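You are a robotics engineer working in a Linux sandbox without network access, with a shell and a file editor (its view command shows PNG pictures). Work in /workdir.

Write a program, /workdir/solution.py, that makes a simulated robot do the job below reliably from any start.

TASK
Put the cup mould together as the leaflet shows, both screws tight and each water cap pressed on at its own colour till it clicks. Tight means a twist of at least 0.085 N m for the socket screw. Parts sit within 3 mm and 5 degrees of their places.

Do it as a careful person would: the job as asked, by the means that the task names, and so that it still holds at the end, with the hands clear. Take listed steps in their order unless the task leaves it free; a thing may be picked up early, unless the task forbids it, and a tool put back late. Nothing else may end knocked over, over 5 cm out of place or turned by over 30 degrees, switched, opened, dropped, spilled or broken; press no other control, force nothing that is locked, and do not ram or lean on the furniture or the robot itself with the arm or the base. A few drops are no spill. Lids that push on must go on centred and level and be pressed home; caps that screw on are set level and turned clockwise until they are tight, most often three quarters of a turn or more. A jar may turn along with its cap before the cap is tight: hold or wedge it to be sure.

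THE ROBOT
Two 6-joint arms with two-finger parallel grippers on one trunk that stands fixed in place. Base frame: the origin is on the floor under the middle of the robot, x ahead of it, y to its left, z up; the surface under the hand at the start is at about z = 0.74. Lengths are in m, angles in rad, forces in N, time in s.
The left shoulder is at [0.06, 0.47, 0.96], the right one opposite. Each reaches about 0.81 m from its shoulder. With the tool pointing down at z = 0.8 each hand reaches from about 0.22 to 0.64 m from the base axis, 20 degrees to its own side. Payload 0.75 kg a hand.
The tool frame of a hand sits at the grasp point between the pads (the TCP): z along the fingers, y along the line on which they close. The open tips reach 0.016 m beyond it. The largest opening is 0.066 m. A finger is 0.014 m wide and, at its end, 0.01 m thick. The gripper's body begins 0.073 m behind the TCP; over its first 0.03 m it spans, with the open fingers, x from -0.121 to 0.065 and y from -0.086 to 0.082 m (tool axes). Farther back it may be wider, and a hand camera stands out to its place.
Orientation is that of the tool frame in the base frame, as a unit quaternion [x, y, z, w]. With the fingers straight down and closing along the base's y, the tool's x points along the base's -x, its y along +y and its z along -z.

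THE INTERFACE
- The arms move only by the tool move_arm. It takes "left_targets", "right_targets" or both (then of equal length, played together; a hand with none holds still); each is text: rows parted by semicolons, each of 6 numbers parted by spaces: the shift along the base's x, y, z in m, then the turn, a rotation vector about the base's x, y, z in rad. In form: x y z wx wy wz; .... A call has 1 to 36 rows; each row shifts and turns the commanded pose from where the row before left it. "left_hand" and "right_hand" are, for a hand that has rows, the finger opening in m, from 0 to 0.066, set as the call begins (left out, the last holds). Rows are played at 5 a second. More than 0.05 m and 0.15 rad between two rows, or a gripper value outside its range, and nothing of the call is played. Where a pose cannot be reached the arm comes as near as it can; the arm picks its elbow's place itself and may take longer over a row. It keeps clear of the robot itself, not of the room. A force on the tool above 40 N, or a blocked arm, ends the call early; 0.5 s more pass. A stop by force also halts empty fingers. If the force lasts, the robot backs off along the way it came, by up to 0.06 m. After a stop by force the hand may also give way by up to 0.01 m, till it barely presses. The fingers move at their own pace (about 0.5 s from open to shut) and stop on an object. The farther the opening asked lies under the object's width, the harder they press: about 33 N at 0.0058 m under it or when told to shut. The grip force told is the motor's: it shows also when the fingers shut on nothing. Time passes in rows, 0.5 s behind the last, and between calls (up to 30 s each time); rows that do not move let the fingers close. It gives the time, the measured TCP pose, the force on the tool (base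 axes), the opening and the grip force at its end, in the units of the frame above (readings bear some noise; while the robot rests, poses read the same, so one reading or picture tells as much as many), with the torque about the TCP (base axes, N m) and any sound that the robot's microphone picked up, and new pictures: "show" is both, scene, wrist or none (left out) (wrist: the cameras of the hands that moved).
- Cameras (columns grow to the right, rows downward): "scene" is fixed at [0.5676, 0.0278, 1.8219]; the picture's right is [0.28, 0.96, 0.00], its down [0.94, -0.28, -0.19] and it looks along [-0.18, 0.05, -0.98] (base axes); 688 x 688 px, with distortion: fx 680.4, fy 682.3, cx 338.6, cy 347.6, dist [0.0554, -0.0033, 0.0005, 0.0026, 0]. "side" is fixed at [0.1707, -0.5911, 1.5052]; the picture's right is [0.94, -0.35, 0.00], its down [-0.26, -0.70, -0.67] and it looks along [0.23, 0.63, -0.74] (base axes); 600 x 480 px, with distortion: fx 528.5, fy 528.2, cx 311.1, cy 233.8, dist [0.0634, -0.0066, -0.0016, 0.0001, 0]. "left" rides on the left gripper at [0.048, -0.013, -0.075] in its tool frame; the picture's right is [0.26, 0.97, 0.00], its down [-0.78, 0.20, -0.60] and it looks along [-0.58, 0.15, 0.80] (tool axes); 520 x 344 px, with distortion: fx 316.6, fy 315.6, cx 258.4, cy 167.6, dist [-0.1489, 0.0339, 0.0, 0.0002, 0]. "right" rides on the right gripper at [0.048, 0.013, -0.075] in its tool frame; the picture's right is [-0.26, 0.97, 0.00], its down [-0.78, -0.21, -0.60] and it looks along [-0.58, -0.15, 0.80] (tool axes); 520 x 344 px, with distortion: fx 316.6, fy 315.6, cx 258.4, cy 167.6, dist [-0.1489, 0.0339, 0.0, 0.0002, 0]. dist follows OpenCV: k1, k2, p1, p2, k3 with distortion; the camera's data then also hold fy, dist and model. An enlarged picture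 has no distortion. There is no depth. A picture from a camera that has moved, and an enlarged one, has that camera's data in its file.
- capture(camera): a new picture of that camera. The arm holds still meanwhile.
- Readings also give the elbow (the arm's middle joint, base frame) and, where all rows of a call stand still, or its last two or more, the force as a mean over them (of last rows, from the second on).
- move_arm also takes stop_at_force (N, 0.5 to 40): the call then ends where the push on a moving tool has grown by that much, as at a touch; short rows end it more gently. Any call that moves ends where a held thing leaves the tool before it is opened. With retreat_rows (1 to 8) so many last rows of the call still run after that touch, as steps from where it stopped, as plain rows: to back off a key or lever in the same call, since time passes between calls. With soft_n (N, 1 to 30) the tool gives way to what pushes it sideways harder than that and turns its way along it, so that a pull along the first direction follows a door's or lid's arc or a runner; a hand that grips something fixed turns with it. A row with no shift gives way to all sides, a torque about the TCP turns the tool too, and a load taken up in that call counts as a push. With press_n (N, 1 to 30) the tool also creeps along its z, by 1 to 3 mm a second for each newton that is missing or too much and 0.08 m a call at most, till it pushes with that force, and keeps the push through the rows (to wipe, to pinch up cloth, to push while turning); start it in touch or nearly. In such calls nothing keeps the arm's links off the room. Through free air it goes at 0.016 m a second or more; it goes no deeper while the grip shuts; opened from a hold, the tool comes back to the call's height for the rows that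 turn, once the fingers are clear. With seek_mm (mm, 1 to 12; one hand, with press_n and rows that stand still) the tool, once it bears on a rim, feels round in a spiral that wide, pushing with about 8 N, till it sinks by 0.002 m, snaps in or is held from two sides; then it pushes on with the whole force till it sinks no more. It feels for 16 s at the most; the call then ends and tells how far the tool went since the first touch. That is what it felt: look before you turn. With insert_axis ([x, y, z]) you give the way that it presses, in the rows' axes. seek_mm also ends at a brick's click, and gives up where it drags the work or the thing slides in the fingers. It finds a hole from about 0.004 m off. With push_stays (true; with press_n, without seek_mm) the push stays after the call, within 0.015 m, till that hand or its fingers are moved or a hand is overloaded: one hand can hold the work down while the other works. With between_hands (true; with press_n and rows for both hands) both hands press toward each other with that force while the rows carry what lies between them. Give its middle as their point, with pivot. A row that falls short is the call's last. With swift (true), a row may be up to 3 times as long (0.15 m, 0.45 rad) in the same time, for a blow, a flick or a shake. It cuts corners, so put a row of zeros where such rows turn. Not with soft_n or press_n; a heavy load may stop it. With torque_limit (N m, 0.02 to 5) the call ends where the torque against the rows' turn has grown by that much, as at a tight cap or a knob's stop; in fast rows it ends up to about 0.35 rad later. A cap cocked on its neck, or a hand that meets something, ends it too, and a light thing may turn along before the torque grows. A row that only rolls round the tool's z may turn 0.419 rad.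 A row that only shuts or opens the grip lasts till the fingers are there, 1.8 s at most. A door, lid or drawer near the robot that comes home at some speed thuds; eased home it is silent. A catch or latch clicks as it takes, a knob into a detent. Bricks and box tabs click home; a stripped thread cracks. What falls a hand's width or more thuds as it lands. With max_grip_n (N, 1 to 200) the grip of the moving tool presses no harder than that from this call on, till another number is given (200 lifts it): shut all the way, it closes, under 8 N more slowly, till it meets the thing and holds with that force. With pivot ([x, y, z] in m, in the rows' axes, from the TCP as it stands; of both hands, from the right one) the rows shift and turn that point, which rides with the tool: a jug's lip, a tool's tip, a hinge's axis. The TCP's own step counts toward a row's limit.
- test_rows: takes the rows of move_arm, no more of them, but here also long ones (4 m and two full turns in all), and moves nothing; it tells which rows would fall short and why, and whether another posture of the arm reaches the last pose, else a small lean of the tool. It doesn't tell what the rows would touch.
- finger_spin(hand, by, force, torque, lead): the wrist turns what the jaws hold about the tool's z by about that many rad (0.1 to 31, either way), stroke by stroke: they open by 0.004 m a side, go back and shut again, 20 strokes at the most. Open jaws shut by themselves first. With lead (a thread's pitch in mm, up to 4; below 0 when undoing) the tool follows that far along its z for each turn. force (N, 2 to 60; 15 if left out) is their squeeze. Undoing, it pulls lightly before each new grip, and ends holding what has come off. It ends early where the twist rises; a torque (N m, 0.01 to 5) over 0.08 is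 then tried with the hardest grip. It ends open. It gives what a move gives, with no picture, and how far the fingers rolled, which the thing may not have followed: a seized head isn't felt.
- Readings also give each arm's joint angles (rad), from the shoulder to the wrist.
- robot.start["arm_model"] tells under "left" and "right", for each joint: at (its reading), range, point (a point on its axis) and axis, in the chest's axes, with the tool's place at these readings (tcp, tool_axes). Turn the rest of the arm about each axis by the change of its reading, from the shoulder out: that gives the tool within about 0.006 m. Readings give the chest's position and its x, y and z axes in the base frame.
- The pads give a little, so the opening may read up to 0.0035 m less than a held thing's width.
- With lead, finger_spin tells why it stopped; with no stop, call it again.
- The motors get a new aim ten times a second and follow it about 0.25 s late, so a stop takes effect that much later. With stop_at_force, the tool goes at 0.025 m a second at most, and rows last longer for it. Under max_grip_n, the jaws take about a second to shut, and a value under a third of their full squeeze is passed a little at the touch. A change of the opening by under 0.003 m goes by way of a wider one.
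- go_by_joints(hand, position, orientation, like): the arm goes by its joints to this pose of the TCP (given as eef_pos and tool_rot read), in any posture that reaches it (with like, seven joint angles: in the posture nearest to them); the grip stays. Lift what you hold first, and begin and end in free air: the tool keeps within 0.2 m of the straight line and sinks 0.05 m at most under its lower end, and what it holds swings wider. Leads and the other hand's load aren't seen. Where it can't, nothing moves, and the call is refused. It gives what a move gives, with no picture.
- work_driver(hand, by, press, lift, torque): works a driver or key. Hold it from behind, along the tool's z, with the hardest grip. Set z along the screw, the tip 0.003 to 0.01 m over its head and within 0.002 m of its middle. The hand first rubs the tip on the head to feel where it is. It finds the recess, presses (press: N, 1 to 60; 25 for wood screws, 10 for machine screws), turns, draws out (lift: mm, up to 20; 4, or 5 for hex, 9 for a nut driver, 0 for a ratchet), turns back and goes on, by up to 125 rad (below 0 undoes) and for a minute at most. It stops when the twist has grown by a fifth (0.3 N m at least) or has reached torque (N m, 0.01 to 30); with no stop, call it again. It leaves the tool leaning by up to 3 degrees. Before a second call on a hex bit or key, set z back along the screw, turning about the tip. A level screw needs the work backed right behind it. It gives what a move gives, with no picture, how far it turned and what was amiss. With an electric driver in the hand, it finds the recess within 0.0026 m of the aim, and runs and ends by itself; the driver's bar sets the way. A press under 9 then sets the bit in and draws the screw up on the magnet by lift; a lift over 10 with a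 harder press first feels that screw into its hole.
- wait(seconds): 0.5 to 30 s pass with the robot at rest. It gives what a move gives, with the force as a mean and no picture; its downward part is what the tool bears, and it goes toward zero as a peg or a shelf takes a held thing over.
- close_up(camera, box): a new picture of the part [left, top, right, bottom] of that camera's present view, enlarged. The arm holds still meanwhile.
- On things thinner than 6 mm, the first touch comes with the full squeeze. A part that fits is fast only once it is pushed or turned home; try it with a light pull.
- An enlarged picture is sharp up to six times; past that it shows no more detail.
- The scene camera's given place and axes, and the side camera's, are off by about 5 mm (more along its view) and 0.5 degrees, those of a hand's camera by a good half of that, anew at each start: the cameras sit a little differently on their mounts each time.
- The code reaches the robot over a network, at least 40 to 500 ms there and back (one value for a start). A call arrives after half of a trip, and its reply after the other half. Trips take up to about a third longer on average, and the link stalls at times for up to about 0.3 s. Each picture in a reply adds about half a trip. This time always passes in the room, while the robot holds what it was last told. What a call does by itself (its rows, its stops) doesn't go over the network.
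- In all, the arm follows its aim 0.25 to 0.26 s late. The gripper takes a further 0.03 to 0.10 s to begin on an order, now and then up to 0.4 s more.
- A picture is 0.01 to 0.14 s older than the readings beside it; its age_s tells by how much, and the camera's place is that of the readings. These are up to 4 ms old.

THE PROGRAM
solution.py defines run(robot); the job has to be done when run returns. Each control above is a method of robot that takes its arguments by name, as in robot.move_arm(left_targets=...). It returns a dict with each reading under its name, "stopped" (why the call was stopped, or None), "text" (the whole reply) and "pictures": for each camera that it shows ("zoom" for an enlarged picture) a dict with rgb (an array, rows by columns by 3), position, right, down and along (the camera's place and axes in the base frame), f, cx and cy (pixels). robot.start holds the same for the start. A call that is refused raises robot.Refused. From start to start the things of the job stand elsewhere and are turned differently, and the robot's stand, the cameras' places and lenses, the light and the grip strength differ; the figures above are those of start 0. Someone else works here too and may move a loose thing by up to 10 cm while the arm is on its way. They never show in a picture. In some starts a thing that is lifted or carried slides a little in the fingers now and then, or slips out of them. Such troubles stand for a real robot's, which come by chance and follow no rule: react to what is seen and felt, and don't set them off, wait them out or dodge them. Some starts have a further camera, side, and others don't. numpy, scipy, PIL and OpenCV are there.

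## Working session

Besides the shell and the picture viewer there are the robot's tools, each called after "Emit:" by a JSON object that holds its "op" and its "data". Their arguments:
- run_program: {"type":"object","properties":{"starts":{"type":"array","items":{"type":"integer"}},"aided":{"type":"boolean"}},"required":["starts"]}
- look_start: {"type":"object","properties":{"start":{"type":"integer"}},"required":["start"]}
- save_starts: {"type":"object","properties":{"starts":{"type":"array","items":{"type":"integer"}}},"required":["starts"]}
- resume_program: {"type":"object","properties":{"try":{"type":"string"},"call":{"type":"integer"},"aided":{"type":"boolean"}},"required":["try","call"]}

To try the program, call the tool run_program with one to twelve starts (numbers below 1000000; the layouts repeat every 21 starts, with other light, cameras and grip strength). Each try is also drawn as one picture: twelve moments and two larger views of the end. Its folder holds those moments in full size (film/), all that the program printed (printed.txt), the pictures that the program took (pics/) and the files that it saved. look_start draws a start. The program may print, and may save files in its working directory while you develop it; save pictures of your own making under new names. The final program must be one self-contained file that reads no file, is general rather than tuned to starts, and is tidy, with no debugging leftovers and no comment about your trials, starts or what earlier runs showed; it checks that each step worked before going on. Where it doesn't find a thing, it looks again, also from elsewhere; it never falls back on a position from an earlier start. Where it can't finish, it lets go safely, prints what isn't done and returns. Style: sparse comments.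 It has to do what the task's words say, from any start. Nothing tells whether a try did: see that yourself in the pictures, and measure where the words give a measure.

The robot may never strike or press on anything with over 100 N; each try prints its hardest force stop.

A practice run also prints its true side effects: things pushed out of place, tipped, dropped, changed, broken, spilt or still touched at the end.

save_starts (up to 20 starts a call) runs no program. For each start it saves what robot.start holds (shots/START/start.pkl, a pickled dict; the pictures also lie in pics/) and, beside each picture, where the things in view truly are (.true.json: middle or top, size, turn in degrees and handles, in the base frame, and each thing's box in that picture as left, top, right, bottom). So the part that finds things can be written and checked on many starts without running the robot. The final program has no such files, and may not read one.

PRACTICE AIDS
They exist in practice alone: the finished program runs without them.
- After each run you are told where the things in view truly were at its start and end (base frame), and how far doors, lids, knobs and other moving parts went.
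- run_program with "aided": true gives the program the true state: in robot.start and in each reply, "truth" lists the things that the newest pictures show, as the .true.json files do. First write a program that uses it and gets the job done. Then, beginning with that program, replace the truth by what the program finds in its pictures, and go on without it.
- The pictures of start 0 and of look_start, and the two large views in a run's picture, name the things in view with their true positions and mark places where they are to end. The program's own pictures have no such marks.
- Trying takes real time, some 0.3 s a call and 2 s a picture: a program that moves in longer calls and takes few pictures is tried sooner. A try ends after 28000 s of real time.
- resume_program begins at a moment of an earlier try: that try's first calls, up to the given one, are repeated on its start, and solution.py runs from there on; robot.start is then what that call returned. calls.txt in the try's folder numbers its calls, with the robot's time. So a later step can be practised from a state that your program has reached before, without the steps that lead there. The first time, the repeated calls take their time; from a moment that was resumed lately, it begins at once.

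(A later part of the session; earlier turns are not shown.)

```bash
cd /workdir; cat src/kin.py src/shapes.py src/parts.py src/plan.py
```

```text
UP = np.array([0.0, 0.0, 1.0])
SHOULDER = {"left": np.array([0.06, 0.47, 0.96]), "right": np.array([0.06, -0.47, 0.96])}
JOINT_SIGN = {"left": np.array([-1, 1, 1, -1, 1, -1]), "right": np.ones(6)}
ELBOW = np.array([0.05955, 0.0, 0.3])
FOREARM, HAND = 0.3, 0.1997


def first(pair):
    return pair[0]


def rot(v):
    return Rotation.from_rotvec(np.asarray(v, float)).as_matrix()


def rotvec(R):
    return Rotation.from_matrix(R).as_rotvec()


def rz(a):
    c, s = np.cos(a), np.sin(a)
    return np.array([[c, -s, 0], [s, c, 0], [0, 0, 1.0]])


def ry(a):
    c, s = np.cos(a), np.sin(a)
    return np.array([[c, 0, s], [0, 1.0, 0], [-s, 0, c]])


def pose(R=np.eye(3), p=(0, 0, 0)):
    T = np.eye(4)
    T[:3, :3], T[:3, 3] = R, p
    return T


def inv(T):
    return pose(T[:3, :3].T, -T[:3, :3].T @ T[:3, 3])


def apply(T, X):
    return np.asarray(X) @ T[:3, :3].T + T[:3, 3]


def apply_each(poses, X):
    return X @ np.swapaxes(poses[..., :3, :3], -1, -2) + poses[..., None, :3, 3]


def wrap(a):
    return (a + np.pi) % (2 * np.pi) - np.pi


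def chain(side, q):
    """Tool pose, and a point on and the direction of each joint axis."""
    p, R = SHOULDER[side], np.eye(3)
    points, axes = [], []
    links = (None, ELBOW, FOREARM * UP, None, None, HAND * UP)
    for j, link in enumerate(links):
        pitch = j in (1, 2, 4)
        points.append(p)
        axes.append(R[:, 1 if pitch else 2])
        R = R @ (ry if pitch else rz)(q[j])
        if link is not None:
            p = p + R @ link
    return pose(R, p), np.array(points), np.array(axes)


def fk(side, q):
    return chain(side, q)[0]


def jacobian(side, q):
    T, points, axes = chain(side, q)
    return np.vstack([np.cross(axes, T[:3, 3] - points).T, axes.T])


def wrist(side, T):
    return T[..., :3, 3] - HAND * T[..., :3, 2] - SHOULDER[side]


def ik(side, T):
    """The joint angles for a pose, or for each in an array of poses."""
    x, y, z = np.moveaxis(wrist(side, T), -1, 0)
    upper, bend = np.linalg.norm(ELBOW), np.arctan2(ELBOW[0], ELBOW[2])
    e = np.arccos(np.clip((x * x + y * y + z * z - upper ** 2 - FOREARM ** 2) / (2 * upper * FOREARM), -1, 1))
    q0 = np.arctan2(y, x)
    q1 = np.arctan2(np.hypot(x, y), z) - np.arctan2(FOREARM * np.sin(e), upper + FOREARM * np.cos(e)) - bend
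    q2 = e + bend
    c0, s0, c, s = np.cos(q0), np.sin(q0), np.cos(q1 + q2), np.sin(q1 + q2)
    forearm = np.array([(c0 * c, s0 * c, -s), (-s0, c0, 0 * c), (c0 * s, s0 * s, c)])
    M = np.einsum("ij...,...jk->ik...", forearm, T[..., :3, :3])
    return np.stack([q0, q1, q2, np.arctan2(M[1, 2], M[0, 2]), np.arccos(np.clip(M[2, 2], -1, 1)),
                     np.arctan2(M[2, 1], -M[2, 0])], -1)


def tool_rot(heading, lean=0.0):
    """Fingers down, the hand camera looking toward heading, the fingers leaning out that way."""
    return rz(heading) @ ry(np.pi - lean)


MM = 0.001
TABLE = 0.74


def circle(r, z, step, centre=(0, 0)):
    a = np.linspace(0, 2 * np.pi, max(12, int(2 * np.pi * r / step)), endpoint=False)
    c, s = np.cos(a), np.sin(a)
    return np.c_[centre[0] + r * c, centre[1] + r * s, z + 0 * a, -s, c, 0 * a]


def segment(a, b, step):
    a, b = np.asarray(a, float), np.asarray(b, float)
    length = np.linalg.norm(b - a)
    n = max(1, int(length / step))
    t = (np.arange(n) + 0.5)[:, None] / n
    return np.c_[a + t * (b - a), np.tile((b - a) / length, (n, 1))]


class Turned:
    """A body of revolution: its profile as (radius, height) in mm, and circles drawn on it."""

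    def __init__(self, profile, marks=(), at=(0, 0, 0)):
        self.profile = np.array(profile, float) * MM
        self.marks = np.array(marks, float).reshape(-1, 2) * MM
        self.at = np.array(at, float) * MM
        r, z = self.profile[:, 0].max(), self.profile[:, 1]
        self.lo, self.hi = self.at + [-r, -r, z.min()], self.at + [r, r, z.max()]
        a, b = self.profile[:-1], self.profile[1:]
        rims = np.vstack([np.linspace(p, q, 1 + int(abs(q[1] - p[1]) / 0.004), endpoint=False) for p, q in zip(a, b)])
        self.skin = np.vstack([circle(r, z, 0.006)[:, :3] for r, z in rims]) + self.at
        d = (b - a) / np.linalg.norm(b - a, axis=1)[:, None]
        inward = 0.12 * MM * np.c_[-d[:, 1], d[:, 0]]
        self.walls = a + inward + 0.12 * MM * d, b + inward - 0.12 * MM * d

    def curves(self, eye, step):
        eye = eye - self.at
        rims = np.vstack([self.profile[:-1], self.marks])
        out = [circle(r, z, step) for r, z in rims if r > 0]
        rho, phi = np.hypot(eye[0], eye[1]), np.arctan2(eye[1], eye[0])
        for (r0, z0), (r1, z1) in zip(self.profile[:-1], self.profile[1:]):
            if z1 - z0 < 2.5 * MM:
                continue
            c = (r0 + (r1 - r0) * (eye[2] - z0) / (z1 - z0)) / (rho + 1e-9)
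            for a in (phi + np.arccos(c), phi - np.arccos(c)) if abs(c) < 1 else ():
                u = np.array([np.cos(a), np.sin(a), 0])
                out.append(segment(r0 * u + z0 * UP, r1 * u + z1 * UP, step))
        return [c + np.r_[self.at, 0, 0, 0] for c in out]

    def gap(self, P):
        """About how far the points lie outside it, hollows and undercuts counted as filled."""
        P = P - self.at
        r, z = np.hypot(P[:, 0], P[:, 1]), P[:, 2]
        steps = self.profile[self.profile[:, 0] > 0]
        return np.maximum(np.maximum(r - steps[:, :1], z - steps[:, 1:]).min(0), steps[0, 1] - z)

    def hides(self, P, eye):
        P, D = P - self.at, eye - P
        a, b = self.walls
        dz = np.where(np.abs(D[:, 2:]) < 1e-9, 1e-9, D[:, 2:])
        t0, t1 = (a[:, 1] - P[:, 2:]) / dz, (b[:, 1] - a[:, 1]) / dz
        x0, y0 = P[:, :1] + t0 * D[:, :1], P[:, 1:2] + t0 * D[:, 1:2]
        x1, y1, dr = t1 * D[:, :1], t1 * D[:, 1:2], b[:, 0] - a[:, 0]
        A = x1 * x1 + y1 * y1 - dr * dr + 1e-18
        B = x0 * x1 + y0 * y1 - a[:, 0] * dr
        disc = B * B - A * (x0 * x0 + y0 * y0 - a[:, 0] ** 2)
        hit = np.zeros(len(P), bool)
        for sign in (1, -1):
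            s = (-B + sign * np.sqrt(np.abs(disc))) / A
            t = t0 + s * t1
            hit |= ((disc > 0) & (s >= 0) & (s <= 1) & (t > 0) & (t < 1)).any(1)
        return hit


class Hull:
    """A convex body given by its corners in mm, with the edges that show and upright holes (x, y, diameter)."""

    def __init__(self, corners, lines=(), holes=(), marks=(), rounded=False):
        corners = np.array(corners, float) * MM
        self.planes = np.unique(ConvexHull(corners).equations.round(9), axis=0)
        self.lo, self.hi = corners.min(0), corners.max(0)
        self.skin = np.vstack([segment(a, b, 0.006)[:, :3] for a, b in combinations(corners[:8], 2)])
        self.lines = np.array(lines, float).reshape(-1, 2, 3) * MM
        self.holes = np.array(holes, float).reshape(-1, 3) * MM
        self.marks = np.array(marks, float).reshape(-1, 3) * MM
        self.rounded = rounded

    def curves(self, eye, step):
        lines = self.lines
        if self.rounded:
            faces = np.abs(lines.mean(1) @ self.planes[:, :3].T + self.planes[:, 3]) < 1e-7
            front = self.planes @ np.r_[eye, 1] > 0
            lines = lines[(faces & front).any(1) & (faces & ~front).any(1)]
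        out = [segment(a, b, step) for a, b in lines]
        return out + [circle(d / 2, self.hi[2], step, (x, y)) for x, y, d in np.vstack([self.holes, self.marks])]

    def gap(self, P):
        return (self.planes[:, :3] @ P.T + self.planes[:, 3:]).max(0)

    def hides(self, P, eye):
        D = eye - P
        depth, rate = P @ self.planes[:, :3].T + self.planes[:, 3] + 0.15 * MM, D @ self.planes[:, :3].T
        t = -depth / np.where(np.abs(rate) < 1e-12, 1e-12, rate)
        t0 = np.maximum(np.where(rate < 0, t, 0).max(1), 0)
        t1 = np.minimum(np.where(rate >= 0, t, 1).min(1), 1)
        hit = t0 < t1
        A, B = (P + t0[:, None] * D)[:, :2], (P + t1[:, None] * D)[:, :2]
        for x, y, d in self.holes:
            hit &= np.maximum(np.hypot(*(A - (x, y)).T), np.hypot(*(B - (x, y)).T)) > d / 2 + 0.15 * MM
        return hit


def frame(length, width, z, at=(0, 0)):
    return [(at[0] + sx * length / 2, at[1] + sy * width / 2, z) for sx, sy in ((1, 1), (-1, 1), (-1, -1), (1, -1))]


def sides(corners):
    return [(corners[i - 1], corners[i]) for i in range(4)]


def slab(length, width, z0, z1, holes=(), marks=(), at=(0, 0), foot=True):
    top, bottom = frame(length, width, z1, at), frame(length, width, z0, at)
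    return Hull(top + bottom, sides(top) + (sides(bottom) + list(zip(top, bottom)) if foot else []), holes, marks)


def bevelled(length, width, z0, z1, bevel, marks=()):
    """A slab with rounded edges, which show only where they bound it."""
    rims = [frame(length - 2 * b, width - 2 * b, z)
            for b, z in ((bevel, z0), (0, z0 + bevel), (0, z1 - bevel), (bevel, z1))]
    return Hull(sum(rims, []), sum(map(sides, rims), []), (), marks, rounded=True)


def pair(x, y, d):
    return [(x, y, d), (-x, -y, d)]


def solid(*profile):
    return [(0, profile[0][1]), *profile, (0, profile[-1][1])]
SCREW_HOLE = (57, 17)
NIPPLE = (112, -36)
MASS = {"stripper": 0.15, "cavity": 0.4, "runner": 0.25}
SHEET = [(-210, 0, 10), (210, 0, 10), (210, 145, 267), (-210, 145, 267)]
SHAPES = {
    "core": [Turned(solid((10.8, 0), (12, 1.2), (12, 20), (15, 20), (15, 30), (14, 30), (10.8, 52), (9, 54)))],
    "ring": [Turned([(16.5, 0), (17.9, 0), (19, 1.1), (19, 8.9), (17.9, 10), (16.5, 10), (15.4, 8.9), (15.4, 1.1),
                     (16.5, 0)])],
    "pillar": [Turned(solid((4.5, 0), (6, 1.5), (6, 68), (4.5, 70)))],
    "insert": [Turned(solid((17.7, 0), (19, 1.3), (19, 27.3), (18.5, 27.8), (9, 27.8), (9, 38), (7.5, 40)))],
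    "screw": [Turned(solid((2.3, 0), (3, 0.7), (3, 18), (5, 18), (5, 23.5), (4.5, 24)), [(2.8, 24)])],
    "bush": [Turned(solid((4.9, 0), (6, 1.1), (6, 13.5), (12, 13.5), (12, 24.3), (10.8, 25.5)), [(2.9, 25.5)])],
    "collar": [Turned([(13.6, 0), (22.8, 0), (24, 1.2), (24, 10.8), (22.8, 12), (13.6, 12), (12.4, 10.8), (12.4, 1.2),
                       (13.6, 0)])],
    **dict.fromkeys(("red cap", "blue cap"), [Turned(solid((10.9, 0), (10.9, 17.5), (9.5, 17.5), (9.5, 23.6), (6.5, 27)))]),
    "stripper": [slab(170, 52, 0, 10, pair(72, 0, 13.5) + pair(30, 0, 39.6))],
    "cavity": [slab(170, 52, 0, 28, pair(72, 0, 12.9) + pair(30, 0, 38.4) + pair(*SCREW_HOLE, 5.8))],
    "runner": [slab(170, 52, 0, 14, pair(72, 0, 12.8) + pair(30, 0, 19.3) + pair(*SCREW_HOLE, 6.7) + [(0, 0, 12.4)])],
    "base": [slab(180, 64, 12, 32, pair(72, 0, 12.4) + pair(30, 0, 24.4), foot=False),
             bevelled(269.6, 115.8, 0, 12.15, 1.1, [(s * NIPPLE[0], NIPPLE[1], 33.9) for s in (1, -1)]),
             *[Turned(solid((4.45, 12), (4.45, 27), (3.4, 28)), at=(s * NIPPLE[0], NIPPLE[1], 0)) for s in (1, -1)],
             *[Turned(solid((4.55, 13.9), (2, 14)), at=(s * x, y, 0)) for s in (1, -1)
               for x, y in ((120, 44), (60, -47))]],
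    "rack": [slab(230, 28, 2.5, 26, [(-100, 0, 13.8), (-55, 0, 13.8), (-10, 0, 13.6), (35, 0, 7.2), (75, 0, 7.2)],
                  foot=False), slab(254, 28, 0, 2.5, foot=False)],
    "key": [bevelled(80, 16, 98, 116, 2), slab(32, 32, 3, 45), slab(56, 32, 0, 3, marks=pair(21.4, 0, 7), foot=False),
            Turned(solid((2.7, 45), (2.7, 98)))],
    "leaflet": [Hull(SHEET + [(x, 150, 0) for x, _, _ in SHEET[:2]] + [(x, -4, 0) for x, _, _ in SHEET[:2]],
                     sides(SHEET))],
}


def fingers(opening, margin=0.0):
    """Both fingers in the tool frame; with a margin they only serve to hide things."""
    out = []
    for s in (1, -1):
        def rim(x0, x1, y0, y1, z):
            corners = ((x1 + margin, y0 - margin), (x0 - margin, y0 - margin), (x0 - margin, y1 + margin),
                       (x1 + margin, y1 + margin))
            return [np.array((x, s * (opening / MM / 2 + y), z)) for x, y in corners]
        tip, mid = rim(-0.9, 9.1, 0, 1.3, 15.3 + margin), rim(-19, 19.6, 4.7, 24.7, -38)
        lines = [(a, a + (b - a) * k) for a, b, k in zip(tip, mid, (0.8, 1, 0.1, 0.6))] + [tip[:2]]
        out.append(Hull(tip + mid, lines))
        if margin:
            out.append(Hull(mid + rim(-25, 26, 5.5, 24, -44) + rim(-28, 29, 6, 24, -50) + rim(-28, 29, 6, 24, -58)
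                            + rim(-22, 22, 6, 26, -75)))
    return out




# For each kind: its width where it is held, the heights over its foot at which the fingertips may end,
# and the top of the band on which they bear (mm).
HOLD = {"core": (30, [22.5], 30), "ring": (38, [2.5], 9), "pillar": (12, [29, 41], 68), "stripper": (52, [2.5], 10),
        "cavity": (52, [12, 16], 28), "insert": (18, [29.8], 38), "runner": (52, [3], 14), "screw": (10, [16, 18.5], 23.5),
        "bush": (24, [15.5], 24.3), "collar": (48, [2.8], 10.8), "red cap": (22, [6], 17.5), "blue cap": (22, [6], 17.5),
        "head": (10, [18.7], 23.5)}
# A plate can also be held by the web between its two big holes.
WEB = {"stripper": 22.6, "cavity": 23.8, "runner": 45.7}
PAD = np.array([(-6.1, 0, 0), (-0.9, 0, 15.3), (9.1, 0, 15.3), (12.1, 0, 0)]) * MM
LEANS = np.radians([0, 8, 15, 22, 29, 36, 41, 46, 50])
LOOK_BACK = 0.055


def block_points(*sections, step):
    """Points on the skin of a body given by its sections, (y, x0, x1, z0, z1) in mm."""
    sections, P = np.array(sections, float), []
    ys = np.linspace(*sections[[0, -1], 0], 2 + int(np.ptp(sections[:, 0]) / step))
    for y in ys:
        x0, x1, z0, z1 = (np.interp(y, sections[:, 0], c) for c in sections.T[1:])
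        xs, zs = (np.linspace(a, b, 2 + int((b - a) / step)) for a, b in ((x0, x1), (z0, z1)))
        P += [(x, y, z) for x in xs for z in zs if x in (x0, x1) or z in (z0, z1) or y in ys[[0, -1]]]
    return np.array(P) * MM


@lru_cache
def hand_points(side, opening, step=7):
    """Points on the hand's skin, in the tool frame: rail, camera, bracket with its strut, wrist and fingers."""
    camera = 13 if side == "right" else -13
    P = [block_points((-84, -21, 21, -104, -75), (-25, -32, 32, -104, -75), (25, -32, 32, -104, -75),
                      (84, -21, 21, -104, -75), step=step),
         block_points((camera - 12, 32, 66, -99, -74), (camera + 12, 32, 66, -99, -74), step=step),
         block_points((-28, -120, -56, -138, -95), (28, -120, -56, -138, -95), step=1.5 * step),
         block_points((-15, -56, -32, -120, -95), (15, -56, -32, -120, -95), step=step),
         block_points((-33, -36, 36, -235, -104), (33, -36, 36, -235, -104), step=2 * step)]
    sections = np.array([(15.3, -0.9, 9.1, 0, 2.5), (-38, -19, 20, 4.5, 25), (-50, -28, 29, 6, 25), (-75, -24, 24, 6, 26)])
    for z in np.r_[15.3:-8:-0.4 * step, -10:-75:-step]:
        x0, x1, y0, y1 = (np.interp(-z, -sections[:, 0], c) for c in sections.T[1:])
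        P.append(np.array([(x, s * (opening / MM / 2 + y), z) for x in np.linspace(x0, x1, 4) for y in (y0, y1)
                           for s in (1, -1)]) * MM)
    return np.vstack(P)


Hold = namedtuple("Hold", "cost lean tool width openings")


def holds(kind):
    """The ways to hold a part, each with the tool's pose in the part's frame."""
    width, heights, top = HOLD[kind]
    plate = kind in PLATES
    styles = [(0.5 * k, 0, width, height, (14, 9, 6), LEANS) for k, height in enumerate(heights)]
    if plate:
        styles.append((30, np.pi / 2, WEB[kind], top - 7, (10,), LEANS[:5]))
    out = []
    for cost, heading, width, height, margins, leans in styles:
        for lean, shift in product(leans, (0,) if plate else (0, -0.002, 0.002, -0.0035, 0.0035)):
            R = tool_rot(0, lean)
            T = pose(R, [shift - R[0] @ PINCH, 0, height * MM - (PAD @ R[2]).min()])
            x, _, z = apply(T, PAD[::-1]).T
            bearing = top * MM - np.interp(0, np.maximum.accumulate(x), z)
            if bearing > 0.0028:
                out.append(Hold(cost + 5 * lean ** 2 + (shift / 0.0022) ** 2 + (0.004 / bearing) ** 2, lean,
                                pose(rz(heading)) @ T, width * MM, [(width + m) * MM for m in margins]))
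    return out


HOLDS = {kind: holds(kind) for kind in HOLD}


def yaw_of(T):
    return np.arctan2(T[1, 0], T[0, 0])


def upright(yaw, foot):
    return pose(rz(yaw), foot)


CELL, FAR = 0.003, 0.018
CORNER, CELLS = np.array([0.1, -0.75, TABLE - 0.006]), (270, 500, 92)


@lru_cache(60)
def imprint(solid, place):
    T = np.reshape(place, (4, 4))
    P = apply(T, solid.skin)
    lo, hi = (np.clip((p - CORNER) / CELL, 0, CELLS).astype(int) for p in (P.min(0) - FAR, P.max(0) + FAR + CELL))
    box = tuple(map(slice, lo, hi))
    cells = CORNER + CELL * np.mgrid[box].reshape(3, -1).T
    return box, solid.gap(apply(inv(T), cells)).reshape(hi - lo).astype(np.float32)


class Room:
    """How far each place over the table lies from the nearest thing, up to FAR."""

    def __init__(self, bodies):
        self.bodies = bodies
        self.field = np.empty(CELLS, np.float32)
        self.field[:] = np.minimum(CORNER[2] - TABLE + CELL * np.arange(CELLS[2]), FAR)
        for solids, T in bodies:
            for box, gaps in (imprint(s, tuple(T.flat)) for s in solids):
                np.minimum(self.field[box], gaps, out=self.field[box])

    def gap(self, P):
        return map_coordinates(self.field, np.moveaxis((P - CORNER) / CELL, -1, 0), order=1, mode="nearest")

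    def rise(self, kind, foot):
        """How far a part must be lifted to pass over what stands near it."""
        reach = np.linalg.norm(SHAPES[kind][0].hi[:2]) + 0.03
        P = np.vstack([apply(T, s.skin) for solids, T in self.bodies for s in solids if solids is not SHAPES["leaflet"]])
        return max(P[np.hypot(*(P - foot)[:, :2].T) < reach, 2].max(initial=0) + 0.01 - foot[2], 0.025)


# The empty hand comes or goes by `back` along its fingers; `way` is the lift and the way back with the part.
Stance = namedtuple("Stance", "cost yaw opening back way")
Plan = namedtuple("Plan", "cost arm hold take put")
NO_STANCE = Stance(np.inf, 0, OPEN, 0, (0, 0))
NO_PLAN = Plan(np.inf, None, None, None, None)
LOW_WAYS = [(0.005, 0.06), (0.02, 0.06), (0.005, 0.1), (0.02, 0.1), (0.005, 0.14)]


def strain(arm, poses):
    """A cost for an elbow that is nearly straight and a wrist that is little bent or far rolled."""
    q = arm.joints(poses)
    cost = (np.maximum(0.95 - q[..., 2], 0) / 0.3) ** 2 + (np.maximum(0.55 - q[..., 4], 0) / 0.2) ** 2 + q[..., 5] ** 2 / 3
    return np.where(arm.reaches(poses), cost, np.inf)


def crowding(room, P):
    """A cost for how near points come to things or, less so, to the table; infinite where they touch."""
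    height, gaps = P[..., 2] - TABLE, room.gap(P)
    table = np.where(gaps > height - 0.0002, 0.003, 0)
    nearest = (gaps + table).min(-1)
    cost = np.maximum(0.01 / np.maximum(nearest + 0.001, 1e-4) - 0.6, 0) ** 2
    return np.where((nearest > 0.0004) & (height.min(-1) > 0.002), cost, np.inf)


def good_enough(choices, rate):
    """The cost and the best of the choices, which are rated in turn till one is good; later ones cost more."""
    best = (np.inf, choices[0])
    for k, choice in enumerate(choices):
        if best[0] > 1.5 * k + 0.5 or k == 0:
            best = min(best, (rate(choice) + 1.5 * k, choice), key=first)
    return best


class Stances:
    """The ways for one hand to take a part from T, or to put it there."""

    def __init__(self, room, arm, kind, T, taking):
        foot = T[:3, 3]
        self.room, self.arm, self.kind, self.known = room, arm, kind, {}
        rise = room.rise(kind, foot)
        self.ways = [(rise, 0.0)] + (LOW_WAYS if taking else [])
        if kind in PLATES:
            self.yaws = yaw_of(T) + np.array([0, np.pi])
        else:
            self.yaws = yaw_of(room.bodies[0][1]) + np.radians(np.arange(0, 360, 7.5))
        tools = np.array([upright(yaw, foot) for yaw in self.yaws]) @ np.array([h.tool for h in HOLDS[kind]])[:, None]
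        costs = strain(arm, np.array([tools, raised(tools, 0.025 if taking else rise), backed(tools, LOOK_BACK)])).max(0)
        costs[arm.joints(raised(tools, TRAVEL - foot[2]))[..., 4] < LOWEST[4]] = np.inf
        self.tools, self.costs, self.bounds = tools, costs, costs.copy()
        for h, hold in enumerate(HOLDS[kind]):
            fit = costs[h] < np.inf
            if fit.any():
                P = apply_each(tools[h, fit], hand_points(arm.side, hold.openings[-1], 30))
                self.bounds[h, fit] += crowding(room, P)

    def best(self, h):
        """The best stance with hold h."""
        if h not in self.known:
            best = NO_STANCE
            for y in np.argsort(self.bounds[h])[:12]:
                if self.bounds[h, y] < best.cost - 0.5:
                    best = min(best, self.closely(h, y, best.cost - self.costs[h, y]), key=first)
            self.known[h] = best
        return self.known[h]

    def least(self):
        """The cost of the best hold and stance."""
        costs, best = np.array([hold.cost for hold in HOLDS[self.kind]]), np.inf
        bounds = costs + self.bounds.min(1)
        for h in np.argsort(bounds):
            if bounds[h] < 0.8 * best - 1:
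                best = min(best, costs[h] + self.best(h).cost)
        return best

    def rate(self, poses, P):
        poses = np.array(poses)
        return crowding(self.room, apply_each(poses, P).reshape(-1, 3)) if self.arm.reaches(poses).all() else np.inf

    def closely(self, h, y, limit):
        arm, hold, tool = self.arm, HOLDS[self.kind][h], self.tools[h, y]
        skin = apply(inv(hold.tool), SHAPES[self.kind][0].skin)

        def loaded(way):
            poses = arm.way_up(tool, *way)
            free = len(spaced(way[0])) - 1
            part = self.room.gap(apply_each(np.array(poses[free:]), skin)).min()
            return self.rate(poses[1:], hand_points(arm.side, hold.width)) if part > 0.0025 else np.inf

        near = [backed(tool, d) for d in (0, 0.012, 0.03)]
        cost, opening = good_enough(hold.openings, lambda o: self.rate(near, hand_points(arm.side, o)))
        if cost >= limit:
            return NO_STANCE
        far, back = good_enough((LOOK_BACK, 0.1, 0.14),
                                lambda d: self.rate(arm.way_up(tool, 0, d)[3:], hand_points(arm.side, opening)))
        if far >= limit:
            return NO_STANCE
        out, way = good_enough(self.ways, loaded)
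        return Stance(self.costs[h, y] + max(cost, far, out), self.yaws[y], opening, back, way)


def carry(takes, puts, best=NO_PLAN):
    """The best plan that joins the two, if it beats the one given."""
    kind = takes.kind
    bounds = np.array([hold.cost for hold in HOLDS[kind]]) + takes.bounds.min(1) + 1.5 * puts.bounds.min(1)
    for h in np.argsort(bounds):
        if bounds[h] < 0.85 * best.cost - 0.5 and takes.best(h).cost < np.inf:
            hold, take, put = HOLDS[kind][h], takes.best(h), puts.best(h)
            best = min(best, Plan(hold.cost + take.cost + 1.5 * put.cost, takes.arm, hold, take, put), key=first)
    return best
```

```bash
cd /workdir; cat src/order.py src/world.py
```

```text
# In the leaflet's order: the part, its places (mm, the mould's axes), the height of its foot there,
# and the height at which it meets a rim on the way down.
Step = namedtuple("Step", "kind places foot rim")
STEPS = [Step("core", [(30, 0), (-30, 0)], 12, 32),
         Step("ring", [(30, 0), (-30, 0)], 32, 54),
         Step("pillar", [(72, 0), (-72, 0)], 12, 32),
         Step("stripper", [(0, 0)], 32, 82),
         Step("cavity", [(0, 0)], 42, 82),
         Step("insert", [(30, 0), (-30, 0)], 42, 70),
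         Step("runner", [(0, 0)], 70, 82),
         Step("screw", [(57, 17), (-57, -17)], 70, 84),
         Step("bush", [(0, 0)], 70.5, 84),
         Step("collar", [(0, 0)], 84, 96),
         Step("red cap", [(112, -36)], 12, 28),
         Step("blue cap", [(-112, -36)], 12, 28)]
STAGE = {step.kind: k for k, step in enumerate(STEPS)}
SCREW_HOME = 0.066
DETOUR = 30
Move = namedtuple("Move", "thing plan goal final")


class Planner:
    """Chooses the next move: a part into the mould, or to a handier spot on the table."""

    def __init__(self, world, arms):
        self.world, self.arms, self.times = world, arms, {}
        feet = np.vstack([apply(t.T, s.skin) for t in world.things if t.kind != "leaflet" for s in t.solids])
        self.table = ConvexHull(feet[:, :2]).equations

    def waiting(self, kind=None):
        return [t for t in self.world.things if t.loose and not t.placed and kind in (None, t.kind)]

    def goals(self, kind):
        """The places for this kind that are still empty."""
        step, side = STEPS[STAGE[kind]], (self.world.red_side if "cap" in kind else 1, 1)
        goals = [self.world.one("base").T @ pose(p=np.r_[np.multiply(place, side), step.foot] * MM) for place in step.places]
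        filled = [t.T[:2, 3] for t in self.world.things if t.placed and t.kind == kind]
        return [G for G in goals if all(np.linalg.norm(p - G[:2, 3]) > 0.01 for p in filled)]

    def foreseen(self, stage, *but):
        """The bodies as they will stand when that step begins."""
        stay = [t.body for t in self.world.things if t not in but and (t.placed or STAGE.get(t.kind, stage) >= stage)]
        return stay + [(SHAPES[step.kind], G) for step in STEPS[:stage] for G in self.goals(step.kind)]

    def stances(self, bodies, kind, T, taking):
        room = Room(bodies)
        return [Stances(room, arm, kind, T, taking) for arm in self.arms]

    def take_cost(self, thing, bodies):
        return min(s.least() for s in self.stances(bodies, thing.kind, thing.T, True))

    def time_for(self, thing, stage):
        """The step at which the part is best picked up: the growing mould may bar the way to it later."""
        if thing not in self.times:
            own = STAGE[thing.kind]
            costs = {own: self.take_cost(thing, self.foreseen(own, thing))}
            if costs[own] > DETOUR:
                for k in range(own - 1, stage - 1, -1):
                    costs[k] = DETOUR + self.take_cost(thing, self.foreseen(k, thing))
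            self.times[thing] = min(costs, key=costs.get)
            log("   time for", thing.kind, {k: round(c) if c < 1e9 else c for k, c in costs.items()}) if len(costs) > 1 else 0  #D
        return self.times[thing]

    def direct(self, thing, goal, bodies):
        """The best plan to carry the part to its goal, and the cost of doing so directly or by a detour."""
        takes, puts = self.stances(bodies, thing.kind, thing.T, True), self.stances(bodies, thing.kind, goal, False)
        plan = NO_PLAN
        for pair in zip(takes, puts):
            plan = carry(*pair, plan)
        if plan.cost < DETOUR:
            return plan, plan.cost
        return plan, min(plan.cost, DETOUR + min(s.least() for s in takes) + 1.5 * min(s.least() for s in puts))

    def spots(self, kind, bodies, arms):
        """Free places on the table, those first that are roomy and handy for these arms."""
        points = np.array([(x, y, TABLE) for x in np.arange(*AREA[:, 0], 0.02) for y in np.arange(*AREA[:, 1], 0.02)])
        yaws = np.radians(np.arange(0, 180, 30)) if kind in PLATES else [0]
        poses = np.array([upright(yaw, p) for p in points for yaw in yaws])
        skin = SHAPES[kind][0].skin
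        P = apply_each(poses, skin[::1 + len(skin) // 60])
        on_table = (P[..., :2] @ self.table[:, :2].T + self.table[:, 2]).max((1, 2)) < 0
        poses, clear = poses[on_table], gap(P[on_table], bodies, 0.08).min(1)
        costs = ((0.08 - clear) / 0.025) ** 2
        for arm in arms:
            d = (poses[:, :3, 3] - SHOULDER[arm.side]) * (1, 1, 0)
            costs += ((np.linalg.norm(d, axis=1) - 0.54) / 0.09) ** 2
            if kind in PLATES:
                costs += 2 * (1 - ((d * poses[:, :3, 0]).sum(1) ** 2 / (d * d).sum(1)))
        out = []
        for T in poses[np.argsort(costs)][clear[np.argsort(costs)] > 0.012]:
            if all(np.linalg.norm((T - U)[:3, 3]) > 0.035 or abs(wrap(yaw_of(T) - yaw_of(U))) > 0.6 for U in out):
                out.append(T)
                if len(out) == 12:
                    break
        return out

    def detour(self, thing, goal):
        """The best move to a spot from which the part can be taken to its goal when its time comes."""
        kind, best, least = thing.kind, None, np.inf
        now, then = self.world.bodies(thing), self.foreseen(STAGE[kind], thing)
        room, later = Room(now), Room(then)
        for takes, puts in product(self.stances(now, kind, thing.T, True), self.stances(then, kind, goal, False)):
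            bound = takes.least() + 1.5 * puts.least()
            for spot in self.spots(kind, now, (takes.arm, puts.arm)) if bound < least else ():
                if bound + 4 < least:
                    plan = carry(takes, Stances(room, takes.arm, kind, spot, False))
                    if plan.cost < least:
                        cost = plan.cost + carry(Stances(later, puts.arm, kind, spot, True), puts).cost
                        if cost < least:
                            best, least = Move(thing, plan, spot, False), cost
        return best

    def aside(self, thing):
        moves = (self.detour(thing, goal) for goal in self.goals(thing.kind))
        return next((move for move in moves if move), None)

    def next_move(self, stage):
        kind = STEPS[stage].kind
        for thing in self.waiting():
            if thing.kind != kind and self.time_for(thing, stage) <= stage:
                self.times[thing] = STAGE[thing.kind]
                move = self.aside(thing)
                if move:
                    return move
        things, goals, options = self.waiting(kind), self.goals(kind), []
        for (i, thing), (j, goal) in product(enumerate(things), enumerate(goals)):
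            plan, cost = self.direct(thing, goal, self.world.bodies(thing))
            then = 0
            if cost < np.inf and len(things) == len(goals) == 2:
                then = self.direct(things[1 - i], goals[1 - j], [*self.world.bodies(*things), (thing.solids, goal)])[1]
            options.append((cost + min(then, 500), cost, Move(thing, plan, goal, True)))
        for _, cost, move in sorted(options, key=first):
            detour = self.detour(move.thing, move.goal) if cost < move.plan.cost else None
            if detour or move.plan.cost < np.inf:
                return detour or move
        for thing, other in product(things, self.waiting()):
            if 0 < np.linalg.norm(other.middle - thing.middle) < 0.15:
                move = self.take_cost(thing, self.world.bodies(thing, other)) < np.inf and self.aside(other)
                if move:
                    return move
        raise Trouble(f"no way to reach the {kind}" if things else f"the {kind} is not in sight")

    def refuge(self, arm):
        """A stance and a spot for setting down what the hand holds."""
        kind, bodies = arm.load.kind, self.world.bodies(arm.load)
        room, h = Room(bodies), next(h for h, hold in enumerate(HOLDS[kind]) if hold is arm.hold)
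        found = [(Stances(room, arm, kind, spot, False).best(h), spot) for spot in self.spots(kind, bodies, [arm])]
        found = [(stance.cost + 0.3 * k, stance, spot) for k, (stance, spot) in enumerate(found) if stance.cost < np.inf]
        if not found:
            raise Trouble(f"no room to set the {kind} down")
        return min(found, key=first)[1:]

    def strokes(self, screw):
        """The arm, hold and falling headings that give the longest stroke with a good bite on the screw's head."""
        room, best = Room(self.world.bodies(screw)), (np.inf,)
        yaws = np.radians(np.arange(360, -360, -7.5))
        frames = np.array([upright(yaw, [*screw.T[:2, 3], TABLE + SCREW_HOME]) for yaw in yaws])
        for arm, hold in product(self.arms, HOLDS["head"]):
            tools = frames @ hold.tool
            strains = strain(arm, np.array([tools, raised(tools, 0.025)])).max(0)
            fit = strains < 3
            if fit.any():
                P = hand_points(arm.side, hold.openings[0], 14)
                fit[fit] = room.gap(apply_each(tools[fit], P[P[:, 2] < 0])).min(1) > 0.005
            for n in (24, 20, 16, 13, 10, 8, 6):
                for i in np.flatnonzero(np.convolve(fit, np.ones(n + 1), "valid") > n):
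                    cost = hold.cost + 40 / n + strains[i:i + n + 1].mean()
                    best = min(best, (cost, arm, hold, yaws[i:i + n + 1]), key=first)
        if best[0] == np.inf:
            raise Trouble("no way to turn the screw")
        return best[1:]


PLATES = ("stripper", "cavity", "runner")
COUNT = {"stripper": 1, "cavity": 1, "runner": 1, "pillar": 2, "collar": 1, "ring": 2, "insert": 2, "core": 2,
         "red cap": 1, "blue cap": 1, "bush": 1, "screw": 2}
HALF_TURN = pose(rz(np.pi))
RACK_BEHIND = pose(p=(0, 0.137, 0))


class Thing:
    def __init__(self, kind, T):
        self.kind, self.T, self.solids = kind, T, SHAPES[kind]
        self.loose = kind in COUNT
        self.placed = False

    @property
    def body(self):
        return self.solids, self.T

    @property
    def middle(self):
        return apply(self.T, (self.solids[0].lo + self.solids[0].hi) / 2)


def gap(P, bodies, far=0.05):
    """How far each of the points lies from the nearest body, up to far."""
    out = np.full(P.shape[:-1], far)
    for solids, T in bodies:
        local = apply(inv(T), P)
        for s in solids:
            near = ((local > s.lo - far) & (local < s.hi + far)).all(-1)
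            if near.any():
                out[near] = np.minimum(out[near], s.gap(local[near]))
    return out


def pose_of(view, bodies):
    """The share of the bodies' edges that shows, and the first body's pose, when they are fitted as one."""
    T = bodies[0][1]
    D, share, _ = align(view, bodies, [], T[:3, 3], [0.01] * 5 + [0.03], (10, 8, 6, 4, 3, 2, 2))
    return share, D @ T


def colour_fits(kind, warm, red):
    if kind == "red cap":
        return red > 0.2 and red > 0.72 * warm
    if kind == "blue cap":
        return warm < -0.12
    if kind == "stripper":
        return warm < -0.04
    if kind in ("core", "collar"):
        return warm > 0.1 and red < 0.72 * warm
    return -0.08 < warm < (0.45 if kind == "ring" else 0.2)


class World:
    """What stands where. Its frame is the base frame, but for the scene camera's error along the table."""

    def __init__(self, robot):
        self.robot = robot
        self.things = []
        self.corrections = {}

    def bodies(self, *but):
        return [t.body for t in self.things if t not in but]

    def one(self, kind):
        return next(t for t in self.things if t.kind == kind)

    def missing(self):
        return [k for k, n in COUNT.items() if sum(t.kind == k for t in self.things) < n]

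    def picture(self, camera, box=None, white=None):
        if box is None:
            view = View(self.robot.capture(camera=camera)["pictures"][camera])
        else:
            view = View(self.robot.close_up(camera=camera, box=[int(b) for b in box])["pictures"]["zoom"])
        view.T = self.corrections.get(camera, np.eye(4)) @ view.T
        view.white = table_colour(view) if white is None else white
        return view

    def enlarge(self, camera, whole, uv, size):
        size = min(int(size), whole.w)
        extent = np.array([size, size * whole.h // whole.w])
        corner = np.clip(uv - extent / 2, 0, (whole.w, whole.h) - extent).astype(int)
        return self.picture(camera, [*corner, *(corner + extent)], whole.white)

    def mould_view(self, camera, whole, base):
        points = np.vstack([apply(base @ pose(p=(0, y, z)), SHAPES["base"][1].skin) for y, z in ((0, 0.06), (0.09, 0))])
        uv = whole.project(points)
        size = (np.ptp(uv, axis=0) * (1, whole.w / whole.h)).max()
        return self.enlarge(camera, whole, (uv.min(0) + uv.max(0)) / 2, size + 16)

    def tiles(self, camera, whole):
        """Enlarged pictures that cover the table."""
        uv = plan_view(whole, 0.02, 0.02)[0][2:-2, 3:-3].reshape(-1, 2)
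        uv = uv[whole.within(uv)]
        size = int(whole.w * 0.00062 / pixel_size(whole, self.one("base").middle))
        extent = np.array([size, size * whole.h // whole.w])
        counts = np.maximum(np.ceil((np.ptp(uv, axis=0) - 30) / (extent - 30)), 1).astype(int)
        us, vs = (np.linspace(a, b, n) for a, b, n in zip(uv.min(0) + extent / 2, uv.max(0) - extent / 2, counts))
        return [self.enlarge(camera, whole, np.array([u, v]), size) for u in us for v in vs
                if (np.abs(uv - (u, v)) < extent / 2 - 15).all(1).sum() > 6]

    def find_fixtures(self, camera):
        whole = self.picture(camera)
        for guess in flat_search(whole, SHAPES["base"][0], 3):
            view = self.mould_view(camera, whole, guess)
            share, seen = max((pose_of(view, [(SHAPES["base"], guess @ turn)]) for turn in (np.eye(4), HALF_TURN)),
                              key=first)
            if share > 0.55:
                break
        else:
            raise Trouble("the mould's base is not in sight")
        both = pose_of(view, [(SHAPES["base"], seen), (SHAPES["rack"], seen @ RACK_BEHIND)])
        if both[0] > 0.85 * share:
            seen = both[1]
        eye = view.T[:3, 3]
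        place = eye + (seen[:3, 3] - eye) * (TABLE - eye[2]) / (seen[2, 3] - eye[2])
        base = pose(rz(np.arctan2(seen[1, 0], seen[0, 0])), place)
        self.corrections[camera] = base @ inv(seen)
        for v in (whole, view):
            v.T = self.corrections[camera] @ v.T
        warm = tint(view, view.project(apply(base, [[(s * (NIPPLE[0] + 10) * MM, NIPPLE[1] * MM, 0.012) for s in (1, -1)]])))[0]
        self.red_side = 1 if warm[0, 0] > warm[0, 1] else -1
        self.things = [Thing("base", base), Thing("leaflet", find_leaflet(whole, base))]
        tiles = self.tiles(camera, whole)
        for kind, guesses in (("rack", [base @ RACK_BEHIND, *flat_search(whole, SHAPES["rack"][0], 2)]),
                              ("key", [find_key(whole)])):
            fits = [self.try_fit(tiles, kind, T @ turn) for T in guesses for turn in (np.eye(4), HALF_TURN)]
            self.things.append(Thing(kind, max(fits, key=first)[1]))
        return whole, tiles

    def try_fit(self, views, kind, T, others=()):
        """A score for such a thing near T, and the pose in which it fits best."""
        thing, others = Thing(kind, T), [*self.bodies(), *others]
        view = clearest(views, thing.middle)
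        thing.T = slide(view, thing.solids, T, others)
        return self.score(view, thing, others), thing.T

    def score(self, view, thing, others):
        score, sight, colour = match(view, thing.solids, thing.T, others)
        if thing.loose and not colour_fits(thing.kind, *colour):
            return 0.0
        return score * min(1.0, 0.5 + sight)

    def has_room(self, kind, T):
        if kind == "pillar" and np.linalg.norm(self.rack_holes() - T[:3, 3], axis=1).min() < 0.003:
            return all(np.linalg.norm(t.T[:3, 3] - T[:3, 3]) > 0.01 for t in self.things if t.kind == kind)
        return gap(apply(T, SHAPES[kind][0].skin), self.bodies()).min() > -0.0025

    def rack_holes(self):
        rack = self.one("rack")
        return apply(rack.T, [(x, y, 0.004) for x, y, d in rack.solids[0].holes if d > 0.012])

    def accept(self, views, guesses, least, others=()):
        """Takes in the best of the guesses, (kind, pose) pairs, for the things that are missing."""
        fits = [(*self.try_fit(views, kind, T, others), kind) for kind, T in guesses]
        for score, T, kind in sorted(fits, key=lambda f: -f[0]):
            if score > least and kind in self.missing() and self.has_room(kind, T):
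                thing = Thing(kind, T)
                if self.score(clearest(views, thing.middle), thing, [*self.bodies(), *others]) > least:
                    self.things.append(thing)

    def strange_spots(self, views, others):
        """Places on the table near which a picture shows edges that no known thing explains."""
        spots = np.array([(x, y, TABLE) for x in np.arange(*AREA[:, 0], 0.04) for y in np.arange(*AREA[:, 1], 0.04)])
        strange = {}
        for view in views:
            known = np.zeros((view.h, view.w), np.uint8)
            for solids, T in [*self.bodies(), *others]:
                for s in solids:
                    P = apply(inv(view.T) @ T, s.skin)
                    uv = view.pixels(P[(P[:, 2] > 0.01) & (np.hypot(P[:, 0], P[:, 1]) < 1.4 * P[:, 2])])
                    if len(uv) > 2:
                        cv2.fillConvexPoly(known, cv2.convexHull(uv.astype(np.int32)), 1)
            edges = (view.ridges(2).max(0) > 0.45) & (cv2.dilate(known, np.ones((9, 9))) == 0)
            strange[view] = cv2.distanceTransform((~edges).astype(np.uint8), cv2.DIST_L2, 3)
        for spot in spots:
            view = clearest(views, spot + 0.01 * UP)
            uv, reach = view.project(spot + 0.01 * UP), 0.036 / pixel_size(view, spot)
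            if view.within(uv, -reach / 2) and view.sample(uv[None, None], strange[view])[0, 0] < reach:
                yield spot

    def guesses(self, views, kind, poses, count):
        found = [cell_search(clearest(views, T[:3, 3] + 0.015 * UP), SHAPES[kind], T, 0.02) for T in poses]
        out = []
        for score, T in sorted(found, key=lambda f: -f[0]):
            if score > 0.4 and len(out) < count and self.has_room(kind, T):
                if all(np.abs(T - U).max() > 0.004 for _, U in out):
                    out.append((kind, T))
        return out

    def find_parts(self, whole, views, others=(), least=0.55):
        """Looks for the parts that are missing, standing on the table, in the rack or on the mould's base."""
        plates = [k for k in self.missing() if k in PLATES]
        self.accept(views, [(k, T) for k in plates for T in flat_search(whole, SHAPES[k][0], 4)], least, others)
        if "pillar" in self.missing():
            self.accept(views, [("pillar", pose(p=p)) for p in self.rack_holes()], least, others)
        ledge = apply(self.one("base").T, grid((X, 0.12, 0.04), (Y, 0.04, 0.04)) + 0.012 * UP)
        for on_table in (True, False):
            kinds = [k for k in self.missing() if k not in PLATES]
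            spots = list(self.strange_spots(views, others)) if on_table and kinds else ledge
            for group in ([k for k in kinds if k != "screw"], [k for k in kinds if k == "screw"]):
                poses = [pose(p=p) for p in spots]
                self.accept(views, [g for k in group for g in self.guesses(views, k, poses, 6)], least, others)

    def revise(self, whole, views, others=()):
        """Forgets the loose parts that do not show where they should, and looks for those that are missing."""
        for thing in [t for t in self.things if t.loose and not t.placed]:
            view, rest = clearest(views, thing.middle), [*self.bodies(thing), *others]
            if view.within(view.project(thing.middle), 10) and pixel_size(view, thing.middle) < 0.0013:
                T = slide(view, thing.solids, thing.T, rest)
                score, sight, _ = match(view, thing.solids, T, rest)
                log("   still there", thing.kind, round(score, 2), round(sight, 2), ((T - thing.T)[:2, 3] * 1e3).round(1))  #D
                if sight > 0.75 and score < 0.25:
                    self.things.remove(thing)
                elif sight > 0.75 and score > 0.6 and np.linalg.norm((T - thing.T)[:3, 3]) > 0.003:
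                    thing.T = T
        if self.missing():
            log("   looking for", self.missing())  #D
            self.find_parts(whole, views, others)
            log("   missing", self.missing())  #D

    def look_again(self, camera):
        whole = self.picture(camera)
        self.revise(whole, self.tiles(camera, whole))

    def look_with_hand(self, view, own_fingers):
        view.white = table_colour(view, [own_fingers, *self.bodies()])
        self.revise(view, [view], [own_fingers])
```

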